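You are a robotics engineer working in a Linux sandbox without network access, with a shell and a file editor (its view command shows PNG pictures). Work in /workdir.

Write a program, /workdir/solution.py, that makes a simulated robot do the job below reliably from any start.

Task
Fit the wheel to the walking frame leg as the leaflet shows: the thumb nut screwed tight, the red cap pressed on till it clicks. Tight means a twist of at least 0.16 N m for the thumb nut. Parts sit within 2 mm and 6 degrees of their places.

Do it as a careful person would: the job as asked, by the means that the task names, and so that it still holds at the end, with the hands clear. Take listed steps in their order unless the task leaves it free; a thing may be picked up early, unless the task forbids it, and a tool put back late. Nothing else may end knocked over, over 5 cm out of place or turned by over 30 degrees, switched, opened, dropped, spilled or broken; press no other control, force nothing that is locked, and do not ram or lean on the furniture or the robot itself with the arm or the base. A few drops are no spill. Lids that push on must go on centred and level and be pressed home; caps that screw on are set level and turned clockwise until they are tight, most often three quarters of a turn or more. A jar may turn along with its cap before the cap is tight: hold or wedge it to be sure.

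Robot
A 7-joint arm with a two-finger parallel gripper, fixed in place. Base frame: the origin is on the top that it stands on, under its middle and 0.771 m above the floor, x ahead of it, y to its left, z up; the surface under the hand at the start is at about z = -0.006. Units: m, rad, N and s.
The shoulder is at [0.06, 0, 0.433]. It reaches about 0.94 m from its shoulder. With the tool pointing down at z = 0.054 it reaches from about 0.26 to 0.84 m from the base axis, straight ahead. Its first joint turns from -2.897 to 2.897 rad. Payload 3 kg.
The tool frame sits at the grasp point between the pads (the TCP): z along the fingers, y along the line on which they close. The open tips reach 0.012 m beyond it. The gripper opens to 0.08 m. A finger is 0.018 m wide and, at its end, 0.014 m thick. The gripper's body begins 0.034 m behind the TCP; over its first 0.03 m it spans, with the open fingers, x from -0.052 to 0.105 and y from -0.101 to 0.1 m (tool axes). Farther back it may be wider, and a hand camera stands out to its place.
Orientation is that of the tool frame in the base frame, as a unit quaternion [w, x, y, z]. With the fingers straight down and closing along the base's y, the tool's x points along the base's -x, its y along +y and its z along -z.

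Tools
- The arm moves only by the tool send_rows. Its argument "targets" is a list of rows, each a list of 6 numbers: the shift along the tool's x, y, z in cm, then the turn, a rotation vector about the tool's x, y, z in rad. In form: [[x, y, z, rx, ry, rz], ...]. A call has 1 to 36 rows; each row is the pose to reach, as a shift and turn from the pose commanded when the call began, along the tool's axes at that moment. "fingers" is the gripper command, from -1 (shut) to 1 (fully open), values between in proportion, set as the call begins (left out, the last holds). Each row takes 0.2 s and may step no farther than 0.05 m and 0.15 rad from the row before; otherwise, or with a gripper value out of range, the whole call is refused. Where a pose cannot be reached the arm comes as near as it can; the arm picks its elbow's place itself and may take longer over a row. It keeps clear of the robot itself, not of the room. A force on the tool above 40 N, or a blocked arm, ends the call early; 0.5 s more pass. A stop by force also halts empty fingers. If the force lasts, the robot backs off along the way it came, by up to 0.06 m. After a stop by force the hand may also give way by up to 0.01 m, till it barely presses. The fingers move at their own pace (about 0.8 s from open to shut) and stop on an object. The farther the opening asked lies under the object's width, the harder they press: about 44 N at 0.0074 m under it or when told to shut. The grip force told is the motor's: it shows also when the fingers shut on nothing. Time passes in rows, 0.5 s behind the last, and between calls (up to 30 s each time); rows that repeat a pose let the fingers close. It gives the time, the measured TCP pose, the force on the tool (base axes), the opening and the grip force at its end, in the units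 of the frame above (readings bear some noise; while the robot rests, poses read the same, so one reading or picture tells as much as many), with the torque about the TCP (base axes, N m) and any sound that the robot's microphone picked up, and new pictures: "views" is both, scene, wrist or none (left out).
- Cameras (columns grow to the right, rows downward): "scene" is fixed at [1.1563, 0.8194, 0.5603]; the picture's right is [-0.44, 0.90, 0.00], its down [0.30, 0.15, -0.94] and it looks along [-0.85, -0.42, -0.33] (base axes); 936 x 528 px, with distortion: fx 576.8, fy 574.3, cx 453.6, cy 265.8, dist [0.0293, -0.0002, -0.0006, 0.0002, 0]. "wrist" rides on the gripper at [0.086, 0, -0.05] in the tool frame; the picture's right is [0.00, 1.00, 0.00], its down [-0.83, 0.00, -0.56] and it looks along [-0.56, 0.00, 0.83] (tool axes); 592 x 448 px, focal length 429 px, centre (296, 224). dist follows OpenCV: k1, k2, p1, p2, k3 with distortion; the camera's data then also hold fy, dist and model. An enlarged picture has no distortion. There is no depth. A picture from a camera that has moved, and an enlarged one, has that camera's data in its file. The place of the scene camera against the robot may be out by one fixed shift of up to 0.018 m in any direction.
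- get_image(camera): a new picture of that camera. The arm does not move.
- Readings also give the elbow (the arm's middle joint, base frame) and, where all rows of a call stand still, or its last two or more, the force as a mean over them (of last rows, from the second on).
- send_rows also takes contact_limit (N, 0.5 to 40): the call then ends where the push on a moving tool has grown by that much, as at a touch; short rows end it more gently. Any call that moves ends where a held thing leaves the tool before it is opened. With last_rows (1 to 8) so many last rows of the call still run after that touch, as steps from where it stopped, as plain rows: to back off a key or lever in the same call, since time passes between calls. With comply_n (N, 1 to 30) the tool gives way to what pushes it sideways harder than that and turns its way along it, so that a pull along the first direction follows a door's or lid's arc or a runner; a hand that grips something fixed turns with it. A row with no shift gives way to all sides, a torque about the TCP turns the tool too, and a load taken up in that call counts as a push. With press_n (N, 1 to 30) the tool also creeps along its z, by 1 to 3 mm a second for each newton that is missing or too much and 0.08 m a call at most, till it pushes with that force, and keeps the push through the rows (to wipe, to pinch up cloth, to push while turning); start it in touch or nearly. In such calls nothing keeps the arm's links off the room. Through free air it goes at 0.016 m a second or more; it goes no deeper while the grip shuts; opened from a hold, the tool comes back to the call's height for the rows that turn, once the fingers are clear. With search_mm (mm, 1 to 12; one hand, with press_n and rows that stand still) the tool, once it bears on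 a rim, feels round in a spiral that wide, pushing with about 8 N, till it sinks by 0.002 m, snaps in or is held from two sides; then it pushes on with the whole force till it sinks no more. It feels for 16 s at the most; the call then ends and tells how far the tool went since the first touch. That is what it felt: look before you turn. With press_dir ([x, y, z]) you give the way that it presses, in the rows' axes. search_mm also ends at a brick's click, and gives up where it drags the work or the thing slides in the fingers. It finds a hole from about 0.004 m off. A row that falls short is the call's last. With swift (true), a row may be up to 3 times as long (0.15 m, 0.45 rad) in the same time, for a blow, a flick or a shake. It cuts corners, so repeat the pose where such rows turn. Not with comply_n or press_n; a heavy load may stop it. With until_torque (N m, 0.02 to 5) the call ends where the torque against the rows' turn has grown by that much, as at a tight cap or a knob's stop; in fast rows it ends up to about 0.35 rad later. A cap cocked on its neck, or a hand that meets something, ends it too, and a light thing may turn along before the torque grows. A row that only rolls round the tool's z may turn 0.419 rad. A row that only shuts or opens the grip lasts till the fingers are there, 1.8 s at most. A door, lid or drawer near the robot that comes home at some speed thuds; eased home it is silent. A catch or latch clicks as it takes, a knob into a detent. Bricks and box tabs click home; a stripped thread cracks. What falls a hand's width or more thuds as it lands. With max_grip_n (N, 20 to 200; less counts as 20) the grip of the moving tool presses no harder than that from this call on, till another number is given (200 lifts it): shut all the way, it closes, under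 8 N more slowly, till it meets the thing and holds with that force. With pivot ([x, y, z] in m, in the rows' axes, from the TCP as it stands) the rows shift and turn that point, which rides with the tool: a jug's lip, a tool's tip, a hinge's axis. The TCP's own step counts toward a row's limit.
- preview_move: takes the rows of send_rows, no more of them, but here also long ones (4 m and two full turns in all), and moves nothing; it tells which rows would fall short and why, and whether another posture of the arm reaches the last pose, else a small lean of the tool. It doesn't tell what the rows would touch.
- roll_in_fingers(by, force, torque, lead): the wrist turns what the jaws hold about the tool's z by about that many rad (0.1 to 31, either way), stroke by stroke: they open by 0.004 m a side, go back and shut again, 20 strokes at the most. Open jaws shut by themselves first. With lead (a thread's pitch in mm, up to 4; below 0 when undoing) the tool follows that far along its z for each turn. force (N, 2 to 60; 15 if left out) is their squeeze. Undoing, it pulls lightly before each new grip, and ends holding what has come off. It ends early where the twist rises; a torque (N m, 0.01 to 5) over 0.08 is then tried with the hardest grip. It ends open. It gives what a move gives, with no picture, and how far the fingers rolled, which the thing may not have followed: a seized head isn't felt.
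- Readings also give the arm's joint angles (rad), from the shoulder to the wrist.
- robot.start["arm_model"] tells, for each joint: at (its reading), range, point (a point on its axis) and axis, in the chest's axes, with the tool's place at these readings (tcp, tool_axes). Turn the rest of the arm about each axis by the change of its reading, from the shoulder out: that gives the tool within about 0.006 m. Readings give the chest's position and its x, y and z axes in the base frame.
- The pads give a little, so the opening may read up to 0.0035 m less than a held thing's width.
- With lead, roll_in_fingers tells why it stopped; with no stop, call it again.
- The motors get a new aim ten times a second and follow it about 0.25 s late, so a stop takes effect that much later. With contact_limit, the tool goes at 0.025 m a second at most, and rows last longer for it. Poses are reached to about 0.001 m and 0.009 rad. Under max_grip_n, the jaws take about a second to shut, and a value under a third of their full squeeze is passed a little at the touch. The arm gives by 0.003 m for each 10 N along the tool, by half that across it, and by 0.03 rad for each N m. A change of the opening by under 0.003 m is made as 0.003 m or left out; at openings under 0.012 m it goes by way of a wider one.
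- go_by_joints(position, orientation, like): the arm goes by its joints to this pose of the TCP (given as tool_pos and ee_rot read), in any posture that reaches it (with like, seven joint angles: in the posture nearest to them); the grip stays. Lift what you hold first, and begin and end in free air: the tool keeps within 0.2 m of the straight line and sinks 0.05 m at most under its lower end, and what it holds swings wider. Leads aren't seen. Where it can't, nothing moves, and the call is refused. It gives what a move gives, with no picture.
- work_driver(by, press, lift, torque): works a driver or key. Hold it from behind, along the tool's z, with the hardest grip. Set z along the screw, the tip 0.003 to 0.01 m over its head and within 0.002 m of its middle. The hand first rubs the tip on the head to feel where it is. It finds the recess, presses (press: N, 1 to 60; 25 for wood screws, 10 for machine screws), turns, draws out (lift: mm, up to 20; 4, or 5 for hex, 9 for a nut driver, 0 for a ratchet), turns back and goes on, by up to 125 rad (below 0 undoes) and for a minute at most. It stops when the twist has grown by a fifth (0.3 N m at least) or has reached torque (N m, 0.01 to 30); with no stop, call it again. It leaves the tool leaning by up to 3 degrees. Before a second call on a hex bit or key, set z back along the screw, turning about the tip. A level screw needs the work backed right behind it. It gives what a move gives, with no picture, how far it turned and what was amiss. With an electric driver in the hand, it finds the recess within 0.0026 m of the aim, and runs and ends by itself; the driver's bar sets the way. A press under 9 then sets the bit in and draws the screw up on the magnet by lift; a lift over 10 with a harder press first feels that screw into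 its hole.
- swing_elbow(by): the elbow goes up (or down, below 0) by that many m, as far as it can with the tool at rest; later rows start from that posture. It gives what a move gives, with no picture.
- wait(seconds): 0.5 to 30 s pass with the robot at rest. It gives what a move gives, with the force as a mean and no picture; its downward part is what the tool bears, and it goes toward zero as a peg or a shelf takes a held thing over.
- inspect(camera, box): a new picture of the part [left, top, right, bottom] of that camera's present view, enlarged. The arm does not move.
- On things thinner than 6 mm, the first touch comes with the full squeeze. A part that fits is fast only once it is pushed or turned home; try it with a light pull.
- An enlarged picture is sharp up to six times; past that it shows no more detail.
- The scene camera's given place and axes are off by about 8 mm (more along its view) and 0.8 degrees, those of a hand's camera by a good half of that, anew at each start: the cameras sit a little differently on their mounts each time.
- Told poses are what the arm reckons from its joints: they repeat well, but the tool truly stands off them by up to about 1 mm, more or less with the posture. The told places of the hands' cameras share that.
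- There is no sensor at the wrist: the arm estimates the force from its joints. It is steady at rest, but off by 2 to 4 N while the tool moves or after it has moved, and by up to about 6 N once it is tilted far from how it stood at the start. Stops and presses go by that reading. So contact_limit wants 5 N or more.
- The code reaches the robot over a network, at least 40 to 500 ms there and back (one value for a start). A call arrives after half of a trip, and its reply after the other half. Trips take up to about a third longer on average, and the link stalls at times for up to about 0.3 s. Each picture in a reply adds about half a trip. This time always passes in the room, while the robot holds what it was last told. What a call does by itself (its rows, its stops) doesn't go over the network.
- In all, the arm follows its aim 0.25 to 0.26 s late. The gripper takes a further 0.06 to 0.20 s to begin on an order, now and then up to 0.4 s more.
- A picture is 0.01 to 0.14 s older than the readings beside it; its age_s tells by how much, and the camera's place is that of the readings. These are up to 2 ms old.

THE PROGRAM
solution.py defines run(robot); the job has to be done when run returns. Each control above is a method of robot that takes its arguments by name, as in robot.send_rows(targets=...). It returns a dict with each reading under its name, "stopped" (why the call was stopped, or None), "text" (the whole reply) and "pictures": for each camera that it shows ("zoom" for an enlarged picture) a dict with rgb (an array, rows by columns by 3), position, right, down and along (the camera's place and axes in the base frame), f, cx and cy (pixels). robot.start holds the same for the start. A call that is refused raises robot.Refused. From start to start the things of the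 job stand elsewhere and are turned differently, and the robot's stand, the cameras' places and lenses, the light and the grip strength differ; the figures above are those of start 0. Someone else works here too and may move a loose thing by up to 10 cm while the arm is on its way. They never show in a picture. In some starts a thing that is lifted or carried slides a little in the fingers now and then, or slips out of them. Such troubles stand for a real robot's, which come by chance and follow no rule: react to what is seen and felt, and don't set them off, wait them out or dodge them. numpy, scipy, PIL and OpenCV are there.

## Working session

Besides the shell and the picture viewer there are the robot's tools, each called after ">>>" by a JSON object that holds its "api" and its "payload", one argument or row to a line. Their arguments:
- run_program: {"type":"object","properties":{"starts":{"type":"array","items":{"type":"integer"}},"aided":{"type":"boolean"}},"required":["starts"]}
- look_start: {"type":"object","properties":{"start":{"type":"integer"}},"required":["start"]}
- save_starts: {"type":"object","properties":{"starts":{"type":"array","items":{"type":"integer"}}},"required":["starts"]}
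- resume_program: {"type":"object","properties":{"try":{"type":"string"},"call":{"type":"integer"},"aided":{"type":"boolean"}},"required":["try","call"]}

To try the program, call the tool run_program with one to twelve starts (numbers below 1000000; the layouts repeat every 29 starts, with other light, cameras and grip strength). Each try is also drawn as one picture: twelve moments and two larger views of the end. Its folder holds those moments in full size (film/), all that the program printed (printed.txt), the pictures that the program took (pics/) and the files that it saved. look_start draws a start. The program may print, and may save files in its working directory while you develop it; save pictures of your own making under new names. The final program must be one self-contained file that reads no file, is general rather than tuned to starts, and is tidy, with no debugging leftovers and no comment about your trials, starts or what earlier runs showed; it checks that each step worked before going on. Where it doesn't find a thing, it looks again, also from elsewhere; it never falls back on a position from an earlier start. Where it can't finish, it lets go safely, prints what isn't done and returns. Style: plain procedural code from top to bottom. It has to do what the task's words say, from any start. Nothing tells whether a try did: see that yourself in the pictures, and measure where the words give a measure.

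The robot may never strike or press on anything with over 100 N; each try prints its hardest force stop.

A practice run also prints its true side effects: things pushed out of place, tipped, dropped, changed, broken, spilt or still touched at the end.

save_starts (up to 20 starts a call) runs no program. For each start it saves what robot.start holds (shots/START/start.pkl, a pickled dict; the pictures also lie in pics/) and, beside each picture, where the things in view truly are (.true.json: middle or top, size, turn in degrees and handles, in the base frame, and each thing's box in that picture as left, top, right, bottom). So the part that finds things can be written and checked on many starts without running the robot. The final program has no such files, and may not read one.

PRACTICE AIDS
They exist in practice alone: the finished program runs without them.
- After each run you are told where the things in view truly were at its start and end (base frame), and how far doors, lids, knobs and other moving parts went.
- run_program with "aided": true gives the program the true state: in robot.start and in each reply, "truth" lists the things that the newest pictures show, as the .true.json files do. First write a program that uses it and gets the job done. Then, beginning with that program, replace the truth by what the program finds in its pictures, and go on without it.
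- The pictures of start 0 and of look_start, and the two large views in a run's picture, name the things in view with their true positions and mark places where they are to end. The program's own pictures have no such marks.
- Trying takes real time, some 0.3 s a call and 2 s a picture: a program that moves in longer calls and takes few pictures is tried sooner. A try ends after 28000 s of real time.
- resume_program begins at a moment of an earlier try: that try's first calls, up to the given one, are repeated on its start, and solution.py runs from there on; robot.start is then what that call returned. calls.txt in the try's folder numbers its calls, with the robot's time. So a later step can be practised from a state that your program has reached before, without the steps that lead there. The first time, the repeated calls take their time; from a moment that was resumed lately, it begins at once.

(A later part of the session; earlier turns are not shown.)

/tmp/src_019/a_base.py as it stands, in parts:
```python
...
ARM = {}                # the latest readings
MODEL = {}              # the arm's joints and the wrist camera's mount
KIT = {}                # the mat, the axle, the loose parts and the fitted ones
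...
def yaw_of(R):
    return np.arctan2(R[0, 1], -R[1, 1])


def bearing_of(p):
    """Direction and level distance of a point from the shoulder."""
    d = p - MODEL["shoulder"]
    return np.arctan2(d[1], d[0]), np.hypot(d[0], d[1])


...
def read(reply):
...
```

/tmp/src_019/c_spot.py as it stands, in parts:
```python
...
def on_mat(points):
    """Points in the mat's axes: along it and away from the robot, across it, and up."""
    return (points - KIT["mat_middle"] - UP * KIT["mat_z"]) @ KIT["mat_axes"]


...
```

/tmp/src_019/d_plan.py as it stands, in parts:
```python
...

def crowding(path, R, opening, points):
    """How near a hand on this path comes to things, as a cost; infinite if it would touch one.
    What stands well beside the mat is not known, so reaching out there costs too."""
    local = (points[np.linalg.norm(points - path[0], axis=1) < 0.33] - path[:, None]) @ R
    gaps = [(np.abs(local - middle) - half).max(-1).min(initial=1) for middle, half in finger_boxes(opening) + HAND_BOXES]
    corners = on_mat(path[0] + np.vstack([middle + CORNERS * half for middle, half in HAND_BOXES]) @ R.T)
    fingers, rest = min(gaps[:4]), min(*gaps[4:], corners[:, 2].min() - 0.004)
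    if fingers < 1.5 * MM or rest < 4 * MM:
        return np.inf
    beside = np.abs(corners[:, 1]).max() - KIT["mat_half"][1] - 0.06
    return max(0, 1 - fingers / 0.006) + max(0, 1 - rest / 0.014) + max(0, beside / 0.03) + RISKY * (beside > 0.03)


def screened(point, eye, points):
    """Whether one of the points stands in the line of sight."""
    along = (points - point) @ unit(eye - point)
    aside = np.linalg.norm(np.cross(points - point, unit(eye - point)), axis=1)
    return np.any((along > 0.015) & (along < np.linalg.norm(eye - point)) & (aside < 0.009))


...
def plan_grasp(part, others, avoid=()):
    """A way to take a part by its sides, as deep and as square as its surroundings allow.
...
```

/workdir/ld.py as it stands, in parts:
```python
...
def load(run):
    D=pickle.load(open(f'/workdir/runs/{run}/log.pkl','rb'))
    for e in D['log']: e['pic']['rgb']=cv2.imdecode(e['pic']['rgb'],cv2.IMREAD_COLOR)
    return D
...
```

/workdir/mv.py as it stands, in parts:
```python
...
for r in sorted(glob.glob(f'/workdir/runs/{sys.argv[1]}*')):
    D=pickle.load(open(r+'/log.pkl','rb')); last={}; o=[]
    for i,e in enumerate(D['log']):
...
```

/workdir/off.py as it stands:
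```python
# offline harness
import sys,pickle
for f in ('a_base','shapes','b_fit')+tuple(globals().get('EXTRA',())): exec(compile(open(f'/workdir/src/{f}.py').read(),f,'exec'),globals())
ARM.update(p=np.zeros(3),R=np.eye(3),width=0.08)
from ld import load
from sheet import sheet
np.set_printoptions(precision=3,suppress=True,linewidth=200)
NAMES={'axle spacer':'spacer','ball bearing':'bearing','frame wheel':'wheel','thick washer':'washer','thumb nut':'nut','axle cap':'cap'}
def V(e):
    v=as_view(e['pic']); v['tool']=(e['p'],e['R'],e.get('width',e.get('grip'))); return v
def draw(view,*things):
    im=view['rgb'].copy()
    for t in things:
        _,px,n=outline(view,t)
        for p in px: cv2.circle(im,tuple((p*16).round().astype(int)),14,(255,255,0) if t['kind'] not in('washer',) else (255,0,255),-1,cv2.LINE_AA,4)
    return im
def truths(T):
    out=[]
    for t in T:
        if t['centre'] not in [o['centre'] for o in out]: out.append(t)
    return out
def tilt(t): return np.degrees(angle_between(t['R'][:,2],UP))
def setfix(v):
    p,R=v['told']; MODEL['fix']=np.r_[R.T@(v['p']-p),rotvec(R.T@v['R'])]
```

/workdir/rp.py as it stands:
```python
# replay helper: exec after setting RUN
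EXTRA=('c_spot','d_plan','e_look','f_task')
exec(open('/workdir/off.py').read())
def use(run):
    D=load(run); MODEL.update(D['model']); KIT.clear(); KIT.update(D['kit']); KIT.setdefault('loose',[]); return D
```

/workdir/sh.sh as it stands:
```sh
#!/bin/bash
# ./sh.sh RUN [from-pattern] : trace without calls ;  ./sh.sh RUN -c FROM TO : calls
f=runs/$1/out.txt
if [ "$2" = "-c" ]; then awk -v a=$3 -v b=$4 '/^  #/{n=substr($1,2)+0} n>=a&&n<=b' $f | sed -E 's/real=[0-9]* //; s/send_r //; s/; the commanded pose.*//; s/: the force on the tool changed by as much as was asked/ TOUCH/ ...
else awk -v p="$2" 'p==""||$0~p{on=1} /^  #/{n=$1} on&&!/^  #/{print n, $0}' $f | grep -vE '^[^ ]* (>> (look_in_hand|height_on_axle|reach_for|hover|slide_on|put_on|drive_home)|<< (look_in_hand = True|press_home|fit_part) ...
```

```bash
cd /workdir && ./sh.sh 019_start33 | grep -E "see_all|calib|fix|fit_axle<find|part " | head -32| cut -c1-170;  ./sh.sh 019_start33 -c 120 160 | grep -v picture | cut -c1-150
```

```text
#18 FIT pic 10 fit_axle<find_axle axle sup 0.82 p [ 0.497  -0.0106  0.1088] tilt 0.4 d [-1.4, 2.6, 0.8] err [-0.6, -3.7, 1.8] truetilt 0
#20 FIT pic 11 fit_axle<find_axle axle sup 0.78 p [ 0.4941 -0.0078  0.1081] tilt 0.3 d [-2.8, 2.8, -0.7] err [-3.4, -0.9, 1.1] truetilt 0
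#22 FIT pic 12 fit_axle<find_axle axle sup 0.80 p [ 0.4932 -0.0024  0.1101] tilt 0.2 d [-0.9, 5.5, 2.0] err [-4.3, 4.6, 3.1] truetilt 0
#22 >> see_all_round <washer [ 0.5711 -0.1257  0.0181]>
#26 FIT pic 13 fit_lying<see_all_round washer sup 0.72 p [ 0.5781 -0.1309  0.0091] tilt 0.5 d [7.0, -5.2, -9.1] err [2.1, -4.9, 4.1] truetilt 0
#31 FIT pic 14 fit_lying<see_all_round washer sup 0.83 p [ 0.5822 -0.1292  0.0113] tilt 0.2 d [4.1, 1.7, 2.2] err [6.2, -3.2, 6.3] truetilt 0
#37 FIT pic 15 fit_lying<see_all_round washer sup 0.82 p [ 0.5735 -0.128   0.0107] tilt 2.0 d [-8.8, 1.2, -0.6] err [-2.5, -2.0, 5.7] truetilt 0
#41 FIT pic 16 fit_lying<see_all_round washer sup 0.83 p [ 0.5727 -0.125   0.0102] tilt 0.3 d [-0.7, 3.0, -0.5] err [-3.3, 1.0, 5.2] truetilt 0
#46 FIT pic 17 fit_lying<see_all_round washer sup 0.80 p [ 0.575  -0.1213  0.0072] tilt 1.0 d [2.2, 3.7, -3.0] err [-1.0, 4.7, 2.2] truetilt 0
#51 FIT pic 18 fit_lying<see_all_round washer sup 0.81 p [ 0.5755 -0.1228  0.0073] tilt 0.2 d [2.8, 2.2, -2.8] err [-0.5, 3.2, 2.3] truetilt 0
#51 << see_all_round = .
#51 >> see_all_round <cap [ 0.6143 -0.0628  0.0147]>
#57 FIT pic 19 fit_lying<see_all_round cap sup 0.87 p [ 0.6235 -0.0649  0.0047] tilt 0.3 d [9.1, -2.1, -10.1] err [2.5, -3.9, 2.7] truetilt 0
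#62 FIT pic 20 fit_lying<see_all_round cap sup 0.86 p [ 0.6264 -0.0638  0.0071] tilt 0.3 d [2.9, 1.2, 2.4] err [5.4, -2.8, 5.1] truetilt 0
#68 FIT pic 21 fit_lying<see_all_round cap sup 0.90 p [ 0.6184 -0.0635  0.0067] tilt 7.4 d [-8.0, 0.3, -0.4] err [-2.6, -2.5, 4.7] truetilt 0
#73 FIT pic 22 fit_lying<see_all_round cap sup 0.87 p [ 0.6175 -0.0609  0.0059] tilt 0.4 d [-0.9, 2.6, -0.8] err [-3.5, 0.1, 3.9] truetilt 0
#79 FIT pic 23 fit_lying<see_all_round cap sup 0.86 p [ 0.6185 -0.0568  0.0041] tilt 0.6 d [1.0, 4.2, -1.8] err [-2.5, 4.2, 2.1] truetilt 0
#84 FIT pic 24 fit_lying<see_all_round cap sup 0.86 p [ 0.6198 -0.0583  0.0065] tilt 0.1 d [1.4, -1.5, 2.4] err [-1.2, 2.7, 4.5] truetilt 0
#84 << see_all_round = .
#84 >> calibrate
#84 << calibrate = .
#84    fix [ 3.0524  2.2938 -1.0556 -0.8224  0.1693 -1.838 ] scale 1.0329898455725608
#84    part washer [ 0.5766 -0.1256  0.007 ] err [0.6, 0.4, 2.0] truetilt 0
#84    part nut [ 0.6666 -0.1509  0.0052] err [-0.4, 1.1, 2.2] truetilt 0
#84    part cap [ 0.6212 -0.0605  0.0035] err [0.2, 0.5, 1.5] truetilt 0
#84    part bearing [ 0.3027 -0.1064  0.0002] err [1.7, 0.6, 1.2] truetilt 0
#84    part spacer [0.5153 0.0569 0.0005] err [1.3, 0.9, -0.5] truetilt 0
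#84    part bearing [ 0.3093  0.1215 -0.0039] err [0.3, -0.5, 1.1] truetilt 0
#84    part wheel [ 0.7248 -0.0625  0.0135] err [0.8, 0.5, 0.5] truetilt 0
#84    part axle [ 0.4982 -0.0053  0.107 ] err [0.7, 1.6, -0.0] truetilt 0
#84 >> fit_part spacer -73.4 3
#109 >> fit_part bearing -63.7 3
  #120 move<pick<fit_part t=178.6 [0.3011, -0.1067, 0.0577] F [0.4, -0.6, -1.3] Mz 0.01 w 0.0247 {} 
>> look_in_hand
FIT pic 33 look_in_hand<pick<fit_part bearing sup 0.87 p [ 0.3014 -0.1064  0.0485] tilt 0.3 d [0.3, -0.4, -0.8] err [0.4, -0.4, -0.5] truetilt 0 cpu 0
<< look_in_hand = True
   held [0.3138 0.2998 9.2057] axis [ 0.0046  0.0015 -1.    ]
<< pick = True
>> put_on_axle bearing -63.7 3
>> hover .
  #122 move<travel<look_at_axle<hover t=181.0 [0.3904, -0.1458, 0.1608] F [-0.6, -1.8, -0.8] Mz -0.08 w 0.0247 {} 
  #123 move<sweep<travel<look_at_axle t=182.2 [0.4093, -0.0854, 0.159] F [0.1, -0.8, -0.2] Mz -0.01 w 0.0247 {} 
  #124 move<sweep<travel<look_at_axle t=183.9 [0.4951, -0.0131, 0.1707] F [-0.2, -2.2, -0.7] Mz -0.04 w 0.0247 {} 
FIT pic 34 fit_axle<look_at_axle<hover axle sup 0.87 p [ 0.4982 -0.0057  0.107 ] tilt 0.1 d [0.1, 0.1, 0.1] err [0.7, 1.3, 0.0] truetilt 0 cpu 0.0
  #126 move<hover<put_on_axle<fit_part t=186.2 [0.4982, -0.0066, 0.1255] F [0.3, -0.1, -0.6] Mz -0.02 w 0.0247 {} 
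>> look_in_hand
FIT pic 35 look_in_hand<hover<put_on_axle bearing sup 0.84 p [ 0.4985 -0.0062  0.1168] tilt 0.2 d [-0.0, 0.1, 0.5] err [0.5, -0.2, -0.2] truetilt 0 cp
<< look_in_hand = True
   held [0.3877 0.2717 8.7431] axis [ 0.0019  0.0007 -1.    ]
  #128 move<settle<hover<put_on_axle t=188.0 [0.4982, -0.0059, 0.125] F [-0.1, -0.2, -1.2] Mz 0.05 w 0.0247 {} 
<< hover = True
>> slide_on -63.7 3
  #129 move<feel<slide_on<put_on_axle t=189.7 [0.4982, -0.006, 0.1166] F [0.0, -0.9, -2.5] Mz 0.01 w 0.0247 {'lim': 6} stopped in row 4 TOUCH
  #130 move<feel<slide_on<put_on_axle t=191.0 [0.4977, -0.0053, 0.1159] F [0.2, -0.4, -0.9] Mz -0.02 w 0.0247 {'lim': 6} stopped in row 2 TOUCH
  #131 move<feel<slide_on<put_on_axle t=192.2 [0.4977, -0.0053, 0.1155] F [-0.2, -0.6, -2.2] Mz -0.02 w 0.0247 {'lim': 6} stopped in row 2 TOUCH
  #132 move<push<slide_on<put_on_axle t=193.3 [0.4986, -0.0064, 0.1152] F [-0.9, 1.0, 4.6] Mz 0.0 w 0.0247 {'lim': 32.0} 
  #133 move<push<slide_on<put_on_axle t=194.3 [0.4987, -0.0062, 0.1148] F [-1.4, 1.6, 10.6] Mz -0.02 w 0.0247 {'lim': 25.2} 
  #134 move<push<slide_on<put_on_axle t=195.5 [0.4988, -0.0061, 0.1121] F [1.1, -0.8, 11.0] Mz 0.01 w 0.0245 {'lim': 19.2} 
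  #135 move<push<slide_on<put_on_axle t=196.7 [0.4983, -0.0066, 0.1082] F [2.6, -2.6, 13.3] Mz 0.01 w 0.0247 {'lim': 18.8} 
  #136 move<push<slide_on<put_on_axle t=198.1 [0.4983, -0.0064, 0.1031] F [3.3, -0.3, 15.3] Mz 0.06 w 0.025 {'lim': 16.5} 
  #137 move<push<slide_on<put_on_axle t=199.5 [0.4977, -0.0057, 0.0975] F [1.2, -1.8, 16.3] Mz 0.03 w 0.025 {'lim': 14.5} 
  #138 move<push<slide_on<put_on_axle t=201.0 [0.4975, -0.006, 0.0908] F [1.4, 2.1, 15.8] Mz -0.01 w 0.025 {'lim': 13.5} 
  #139 move<push<slide_on<put_on_axle t=202.4 [0.498, -0.0059, 0.0854] F [-0.7, -0.8, 16.0] Mz -0.02 w 0.025 {'lim': 14.0} 
  #140 move<push<slide_on<put_on_axle t=203.8 [0.4979, -0.006, 0.0788] F [-1.0, -0.2, 15.2] Mz -0.01 w 0.025 {'lim': 13.8} 
  #141 move<push<slide_on<put_on_axle t=204.8 [0.4979, -0.0061, 0.0786] F [0.0, 1.6, 14.9] Mz 0.1 w 0.025 {'lim': 14.6} 
  #142 move<push<slide_on<put_on_axle t=206.0 [0.4975, -0.0068, 0.0789] F [-0.6, 0.3, -0.7] Mz 0.04 w 0.025 {} 
<< slide_on = True
  #143 set_jaws<put_on_axle<fit_part t=207.5 [0.4975, -0.0068, 0.0788] F [-0.3, -0.4, -1.0] Mz 0.06 w 0.0348 {'fingers': -0.135} 
  #144 move<withdraw<put_on_axle<fit_part t=209.3 [0.4975, -0.0067, 0.1423] F [0.6, -1.2, -0.4] Mz 0.03 w 0.0348 {} 
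<< put_on_axle = True
>> drive_home bearing -63.7
>> height_on_axle bearing -63.7
  #145 move<travel<look_at_axle<height_on_axle t=210.3 [0.4961, -0.0133, 0.1701] F [0.7, -1.4, -0.8] Mz -0.06 w 0.0348 {} 
FIT pic 36 fit_axle<look_at_axle<height_on_axle axle sup 0.88 p [ 0.4986 -0.0059  0.107 ] tilt 0.1 d [0.4, -0.2, 0.1] err [1.1, 1.1, 0.0] truetilt 0 c
FIT pic 37 height_on_axle<drive_home<fit_part bearing sup 0.78 p [ 0.4983 -0.0058  0.0808] tilt 0.2 d [-0.3, 0.1, 6.8] err [0.3, 0.2, 0.8] truetilt 0 
<< height_on_axle = 0.03968
>> press_home bearing -63.7 0.03968 30
  #148 set_jaws<press_home<drive_home<fit_part t=212.9 [0.4964, -0.0131, 0.17] F [0.6, -1.5, -0.8] Mz -0.06 w 0.0139 {'fingers': -0.658} 
  #149 go_by_ sweep<travel<look_at_axle<press_home t=216.0 [0.5472, -0.022, 0.1603] F [0.1, 0.1, -0.3] Mz 0.09 w 0.0139 {} 
  #150 move<travel<look_at_axle<press_home t=217.1 [0.5479, -0.021, 0.1452] F [-0.5, 0.5, -0.5] Mz 0.34 w 0.0139 {} 
FIT pic 38 fit_axle<look_at_axle<press_home axle sup 0.80 p [ 0.498  -0.0057  0.107 ] tilt 0.2 d [-0.6, 0.2, 0.0] err [0.5, 1.2, 0.0] truetilt 0 cpu 0
  #152 move<press_home<drive_home<fit_part t=219.2 [0.5009, -0.0065, 0.1315] F [0.1, 0.9, -0.3] Mz 0.15 w 0.0139 {} 
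  #153 move<feel<press_home<drive_home t=221.6 [0.5002, -0.0061, 0.1017] F [0.6, 0.1, 0.3] Mz 0.17 w 0.0139 {'lim': 8} 
  #154 move<push<press_home<drive_home t=222.7 [0.5009, -0.0061, 0.0995] F [0.4, 0.6, 0.7] Mz 0.2 w 0.0139 {'lim': 32.0} 
  #155 move<push<press_home<drive_home t=223.9 [0.5031, -0.0069, 0.0989] F [0.4, 1.4, 12.1] Mz 0.1 w 0.0139 {'lim': 31.6} 
  #156 move<push<press_home<drive_home t=225.1 [0.5029, -0.007, 0.0978] F [5.0, -0.4, 17.7] Mz 0.18 w 0.0139 {'lim': 20.2} 
  #157 move<push<press_home<drive_home t=226.3 [0.5011, -0.0064, 0.0957] F [4.3, -0.6, 19.4] Mz 0.22 w 0.0142 {'lim': 14.6} 
  #158 move<push<press_home<drive_home t=227.8 [0.5006, -0.0063, 0.0948] F [-0.4, 0.4, -0.5] Mz 0.13 w 0.0139 {'lim': 12.9} stopped in row 2 TOUCH
  #159 move<press_home<drive_home<fit_part t=229.2 [0.5005, -0.0067, 0.132] F [-0.4, 1.1, -0.2] Mz 0.04 w 0.0139 {} 
<< press_home = None
>> height_on_axle bearing -63.7
  #160 move<travel<look_at_axle<height_on_axle t=231.5 [0.5049, -0.0099, 0.1706] F [0.2, -1.0, -0.3] Mz -0.08 w 0.0139 {} 
```

```bash
cd /workdir && ./sh.sh 019_start35 -c 174 240 | grep -E "wheel sup|held \[|left the|hover<put|<hover" | cut -c1-210; cat t_col.py | head -30
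```

```text
FIT pic 51 fit_lying<reach_for<pick wheel sup 0.87 p [0.7123 0.1408 0.0141] tilt 0.1 d [0.4, -0.3, 0.4] err [0.3, 0.8, 0.1] truetilt 0 cpu 0.3
FIT pic 52 look_in_hand<pick<fit_part wheel sup 0.80 p [0.7126 0.1408 0.0644] tilt 0.6 d [0.2, -0.8, -0.2] err [0.6, 0.8, -0.6] truetilt 0 cpu 0.1
   held [ 0.289  -0.0952 19.7273] axis [ 0.009  -0.0046 -0.9999]
  #180 move<travel<hover<put_on_axle t=224.2 [0.7125, 0.1401, 0.1525] F [-0.2, -0.6, 0.6] Mz -0.01 w 0.0 {} stopped in row 3: the held thing left the tool
FIT pic 54 fit_lying<scan<search wheel sup 0.89 p [0.7143 0.1407 0.0135] tilt 0.1 d [0.5, -0.6, -0.5] err [0.3, 0.7, -0.5] truetilt 0 cpu 0.3
FIT pic 64 fit_lying<scan<search wheel sup 0.87 p [0.7143 0.1409 0.0135] tilt 0.1 d [0.4, 0.4, -0.5] err [0.3, 0.9, -0.5] truetilt 0 cpu 0.3
FIT pic 65 fit_lying<reach_for<pick wheel sup 0.88 p [0.7145 0.1409 0.014 ] tilt 0.1 d [0.3, 0.0, 0.5] err [0.5, 0.9, -0.0] truetilt 0 cpu 0.3
FIT pic 66 look_in_hand<pick<fit_part wheel sup 0.80 p [0.7135 0.1403 0.0583] tilt 0.6 d [-0.1, 0.5, -6.1] err [0.5, 0.3, 0.3] truetilt 0 cpu 0.2
   held [ 0.4961 -0.0767 25.87  ] axis [ 0.0151  0.0015 -0.9999]
  #208 move<travel<hover<put_on_axle t=260.0 [0.7136, 0.1405, 0.1617] F [0.4, 0.4, -0.9] Mz -0.03 w 0.0365 {} 
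  #209 go_by_ sweep<travel<hover<put_on_axle t=262.4 [0.4447, 0.1561, 0.174] F [-0.6, -0.2, 0.8] Mz -0.05 w 0.0 {} stopped: the held thing left the tool
FIT pic 69 fit_lying<scan<search wheel sup 0.68 p [0.5556 0.1791 0.0162] tilt 7.9 d [6.0, -4.3, 2.2] err [0.6, 0.1, -0.8] truetilt 172 cpu 0.6
FIT pic 78 fit_lying<scan<search wheel sup 0.69 p [0.5553 0.1794 0.0167] tilt 7.8 d [9.4, -4.9, 2.7] err [0.3, 0.4, -0.3] truetilt 172 cpu 0.6
exec(open('/workdir/rp.py').read())
import glob,os,collections
S=collections.defaultdict(list)
for r in sorted(glob.glob('/workdir/runs/01[345]*')):
    D=use(os.path.basename(r))
    for e in D['log']:
        if not e['fits'] or not ('scan' in e['tag'] or 'reach' in e['tag']): continue
        f=e['fits'][-1]; fit=f['fit']
        if fit['support']<GOOD_FIT: continue
        c=[(np.linalg.norm((t['centre']-fit['p'])[:2]),NAMES[t['name']]) for t in e['truth'] if t['name'] in NAMES]
        if not c: continue
        true=min(c)[1]
        MODEL['fix']=e['fix']; v=V(e); KIT['scale']=f['scale']
        for k,(mix,ring,*_) in MARKS.items():
            if k=='axle' or (k=='wheel')!=(true=='wheel'): continue
            P=fit['p']+(heading(np.arange(24)*np.pi/12)*ring*MM*SHAPES[fit['kind']]['radius']/SHAPES[k]['radius']+UP*size(fit['kind'],'height')/2)@fit['R'].T
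            S[k,true].append(np.median(laid_out(v,P[None])[0]@mix))
for k in sorted(S): print(k,len(S[k]),np.percentile(S[k],[0,50,100]).round(2))
```

```bash
cd /workdir && cat > t_tmp.py <<'P'
import json,glob,pickle,numpy as np
for s in list(range(20))+list(range(29,49)):
    st=pickle.load(open(f'shots/{s}/start.pkl','rb')); c=st['pictures']['scene']['position']
    T=[t for f in glob.glob(f'shots/{s}/pics/*.true.json') for t in (lambda j:j if isinstance(j,list) else j['things'])(json.load(open(f)))]
    leg=[t for t in T if t['name']=='walking frame leg'][0]; a=np.radians(leg['yaw']); u=np.array([np.cos(a),np.sin(a),0]); v=np.cross([0,0,1],u); d=c-leg['centre']
    w=[t for t in T if t['name']=='thick washer']
    print(s,np.round([d@u,d@v,c[2]],2),round((np.array(w[0]['centre'])-leg['centre'])@v,2) if w else '',end=' | ')
P
python3 t_tmp.py
```

```text
0 [ 0.99 -0.44  0.56] -0.1 | 1 [ 1.08 -0.3   0.44] -0.1 | 2 [ 1.04 -0.42  0.44] -0.1 | 3 [ 1.4  -0.43  0.52] -0.1 | 4 [ 0.88 -0.52  0.59] -0.1 | 5 [ 1.02 -0.43  0.45] -0.1 | 6 [ 1.07 -0.35  0.44] -0.1 | 7 [ 1.4  -0.5   0.64] -0.1 | 8 [ 1.07 -0.11  0.52] -0.1 | 9 [ 0.98 -0.57  0.49] -0.1 | 10 [ 0.91 -0.58  0.49] -0.1 | 11 [ 1.34 -0.62  0.52] -0.1 | 12 [ 0.91 -0.51  0.52] -0.1 | 13 [ 0.82 -0.66  0.57] -0.1 | 14 [ 0.86 -0.48  0.68] -0.1 | 15 [ 1.22 -0.45  0.96] -0.1 | 16 [ 1.   -0.39  0.45] -0.1 | 17 [ 1.13 -0.1   0.46] -0.1 | 18 [ 0.84 -0.68  0.51] -0.1 | 19 [-0.53 -0.35  1.  ] -0.1 | 29 [ 0.85 -0.67  0.45] -0.1 | 30 [ 1.31 -0.62  0.51] -0.1 | 31 [ 0.84 -0.65  0.56] -0.1 | 32 [ 1.3  -0.52  0.71] -0.1 | 33 [ 1.19 -0.44  0.96] -0.1 | 34 [ 0.81 -0.65  0.6 ] -0.1 | 35 [ 0.84 -0.65  0.58] -0.1 | 36 [ 0.9  -0.68  0.46] -0.1 | 37 [ 1.07 -0.8   0.71] -0.1 | 38 [ 1.09 -0.88  0.61] -0.1 | 39 [ 1.1  -0.19  0.45] -0.1 | 40 [ 1.34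 -0.54  0.69] -0.1 | 41 [ 0.96 -0.05  0.82] -0.1 | 42 [ 1.06 -0.1   0.71] -0.1 | 43 [ 1.31 -0.4   0.65] -0.1 | 44 [ 0.89 -0.7   1.15] -0.1 | 45 [ 0.96 -0.32  0.69] -0.1 | 46 [ 1.09 -0.27  0.45] -0.1 | 47 [ 1.12 -0.13  0.51] -0.1 | 48 [ 0.96 -0.42  0.67] -0.1 | 
```

```bash
cd /workdir && cat > t_tmp.py <<'P'
exec(open('rp.py').read())
import glob,os,inspect,time
src=open('src/d_plan.py').read(); i=src.index('def crowding'); j=src.index('def screened')
exec(src[i:j].replace('np.abs(corners[:, 1]).max()','corners[:, 1].max()'))
f=lambda p:'none' if p is None else f"{p['cost']:5.2f} yaw {np.degrees(yaw_of(p['R'])):4.0f} lean {np.degrees(np.arcsin(p['R'][2,0])):3.0f}"
for r in sorted(glob.glob('runs/01[69]*')):
    D=pickle.load(open(r+'/log.pkl','rb')); MODEL.update(D['model']); KIT.clear(); KIT.update(D['kit']); last=None
    for pl in D['plans']:
        if 'reach_for' in pl['who'] and pl['result']['cost']>0.6 and (last is None or np.linalg.norm(last-pl['part']['p'])>0.01):
            last=pl['part']['p']; ARM.update(pl['arm'])
            print(r[5:],pl['part']['kind'],on_mat(last).round(3),'r',round(bearing_of(last)[1],3),'tilt',round(tilt(pl['part'])),f(pl['result']),'->',f(plan_grasp(pl['part'],pl['others'],pl['avoid'])))
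P
python3 t_tmp.py
```

```text
016_start12 spacer [-0.051  0.144 -0.002] r 0.478 tilt 0  1.21 yaw  -45 lean  -9 ->  1.20 yaw  -45 lean  -9
016_start12 bearing [-0.168 -0.099  0.002] r 0.299 tilt 0  0.70 yaw  165 lean   0 ->  0.49 yaw  -30 lean   0
016_start12 bearing [-0.236 -0.065 -0.002] r 0.232 tilt 0  2.81 yaw   15 lean -26 ->  1.96 yaw    0 lean -26
016_start15 spacer [-0.085  0.14  -0.001] r 0.427 tilt 0  0.94 yaw  -45 lean  -9 ->  0.95 yaw  -45 lean  -9
016_start15 bearing [-0.139 -0.126  0.001] r 0.304 tilt 0  0.67 yaw  135 lean   0 ->  0.02 yaw  -60 lean   0
016_start15 bearing [-0.237 -0.064  0.003] r 0.207 tilt 0  2.75 yaw   15 lean -26 ->  1.71 yaw    0 lean -17
016_start15 washer [ 0.099 -0.069  0.01 ] r 0.541 tilt 0  0.79 yaw    0 lean   0 ->  0.72 yaw  -30 lean   0
016_start15 nut [0.084 0.011 0.007] r 0.536 tilt 0  0.74 yaw -120 lean  34 ->  0.74 yaw -120 lean  34
016_start16 washer [ 0.095 -0.066  0.01 ] r 0.695 tilt 0  0.97 yaw   30 lean   0 ->  0.87 yaw -105 lean   0
016_start17 washer [ 0.097 -0.068  0.01 ] r 0.564 tilt 0  0.93 yaw  -45 lean   0 ->  0.81 yaw  -90 lean   0
016_start18 bearing [-0.115 -0.117  0.002] r 0.405 tilt 0  0.87 yaw  165 lean  -9 ->  0.93 yaw  165 lean   9
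016_start19 bearing [-0.129 -0.114  0.002] r 0.293 tilt 0  0.76 yaw  135 lean   0 ->  0.53 yaw -150 lean   0
016_start19 washer [ 0.095 -0.068  0.01 ] r 0.514 tilt 0  0.98 yaw    0 lean   0 ->  0.85 yaw  -30 lean   0
016_start29 bearing [-0.136 -0.114  0.002] r 0.334 tilt 0  0.83 yaw  135 lean  -9 ->  0.70 yaw  -60 lean  -9
016_start29 washer [ 0.094 -0.065  0.01 ] r 0.562 tilt 0  1.07 yaw    0 lean   0 ->  0.96 yaw  -30 lean   0
016_start30 washer [ 0.097 -0.068  0.009] r 0.562 tilt 0  0.98 yaw  -45 lean   0 ->  0.85 yaw  -90 lean   0
019_start12 spacer [-0.051  0.144 -0.002] r 0.478 tilt 0  1.22 yaw  -45 lean  -9 ->  1.23 yaw  -45 lean  -9
019_start12 bearing [-0.236 -0.065 -0.002] r 0.232 tilt 0  2.19 yaw   60 lean -26 ->  2.05 yaw    0 lean -26
019_start12 bearing [-0.216 -0.074  0.003] r 0.251 tilt 0  1.70 yaw   60 lean -17 ->  1.15 yaw    0 lean -17
019_start12 washer [ 0.098 -0.068  0.009] r 0.565 tilt 0  0.83 yaw   15 lean   0 ->  0.73 yaw  -30 lean   0
019_start18 bearing [-0.115 -0.118  0.001] r 0.404 tilt 0  0.97 yaw  165 lean  -9 ->  0.97 yaw  165 lean  -9
019_start18 nut [0.053 0.054 0.008] r 0.585 tilt 0  0.84 yaw   90 lean -17 ->  0.87 yaw   90 lean -17
019_start18 bearing [-0.163 -0.115  0.002] r 0.357 tilt 0  1.45 yaw  165 lean   0 ->  0.42 yaw  -30 lean  -9
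019_start18 washer [ 0.099 -0.07   0.01 ] r 0.617 tilt 0  0.88 yaw   30 lean   0 ->  0.77 yaw    0 lean   0
019_start31 washer [ 0.098 -0.068  0.009] r 0.616 tilt 0  0.89 yaw -105 lean   0 ->  0.75 yaw -105 lean   0
019_start32 bearing [-0.167 -0.105  0.002] r 0.309 tilt 0  1.26 yaw  150 lean   0 ->  0.96 yaw -120 lean   0
019_start32 bearing [-0.214 -0.115 -0.001] r 0.263 tilt 0  0.98 yaw  150 lean   0 ->  0.78 yaw  150 lean   0
019_start32 washer [ 0.094 -0.066  0.009] r 0.569 tilt 0  1.12 yaw   15 lean   0 ->  0.97 yaw  -30 lean   0
019_start32 nut [0.082 0.019 0.007] r 0.568 tilt 0  0.66 yaw -105 lean  26 ->  0.60 yaw -105 lean  26
019_start33 spacer [0.005 0.099 0.005] r 0.459 tilt 0  0.81 yaw  -75 lean   0 ->  0.70 yaw  -75 lean   0
019_start33 washer [ 0.098 -0.069  0.012] r 0.531 tilt 0  0.81 yaw  -60 lean   0 ->  0.74 yaw  -90 lean   0
019_start34 washer [ 0.098 -0.069  0.009] r 0.629 tilt 0  1.04 yaw -120 lean   0 ->  0.86 yaw -165 lean   0
019_start35 bearing [-0.111 -0.11   0.002] r 0.28 tilt 0  0.86 yaw  105 lean  -9 ->  0.67 yaw  -90 lean  -9
019_start35 bearing [-0.163 -0.118  0.001] r 0.234 tilt 0  4.19 yaw -120 lean  26 ->  0.71 yaw  135 lean   9
019_start35 washer [ 0.095 -0.066  0.01 ] r 0.476 tilt 0  1.07 yaw  -30 lean   0 ->  0.96 yaw  -75 lean   0
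019_start36 bearing [-0.168 -0.085  0.003] r 0.232 tilt 0  1.00 yaw  135 lean   9 ->  0.52 yaw  -45 lean  -9
019_start36 bearing [-0.166 -0.126  0.001] r 0.24 tilt 0  2.77 yaw  -75 lean  34 ->  0.57 yaw  -75 lean   9
019_start36 washer [ 0.098 -0.068  0.01 ] r 0.498 tilt 0  0.92 yaw  -15 lean   0 ->  0.82 yaw  -45 lean   0
019_start36 nut [ 0.07  -0.022  0.007] r 0.473 tilt 0  0.76 yaw -150 lean  34 ->  0.76 yaw -150 lean  34
```

```bash
cd /workdir && ls src && wc -l src/* && cat build.sh
```

```text
a_base.py
b_fit.py
c_spot.py
d_plan.py
dev.py
e_look.py
f_task.py
shapes.py
x_collect.py
x_prev.py
x_probe.py
  312 src/a_base.py
  204 src/b_fit.py
   70 src/c_spot.py
  181 src/d_plan.py
   92 src/dev.py
  249 src/e_look.py
  301 src/f_task.py
   50 src/shapes.py
   34 src/x_collect.py
   22 src/x_prev.py
   20 src/x_probe.py
 1535 total
#!/bin/bash
# ./build.sh [dev] [extra.py]
cd /workdir
python3 - "$@" <<'P'
import sys
r=lambda f:open(f'src/{f}.py').read()
a=r('a_base'); k=a.index('\nARM = {}')
s=a[:k]+r('shapes')+a[k:]+''.join(r(f) for f in ('b_fit','c_spot','d_plan','e_look','f_task'))
for f in sys.argv[:0:-1]: s+='\n'+r(f)
open('solution.py','w').write(s); compile(s,'s','exec'); print(s.count('\n'),'lines')
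P
```

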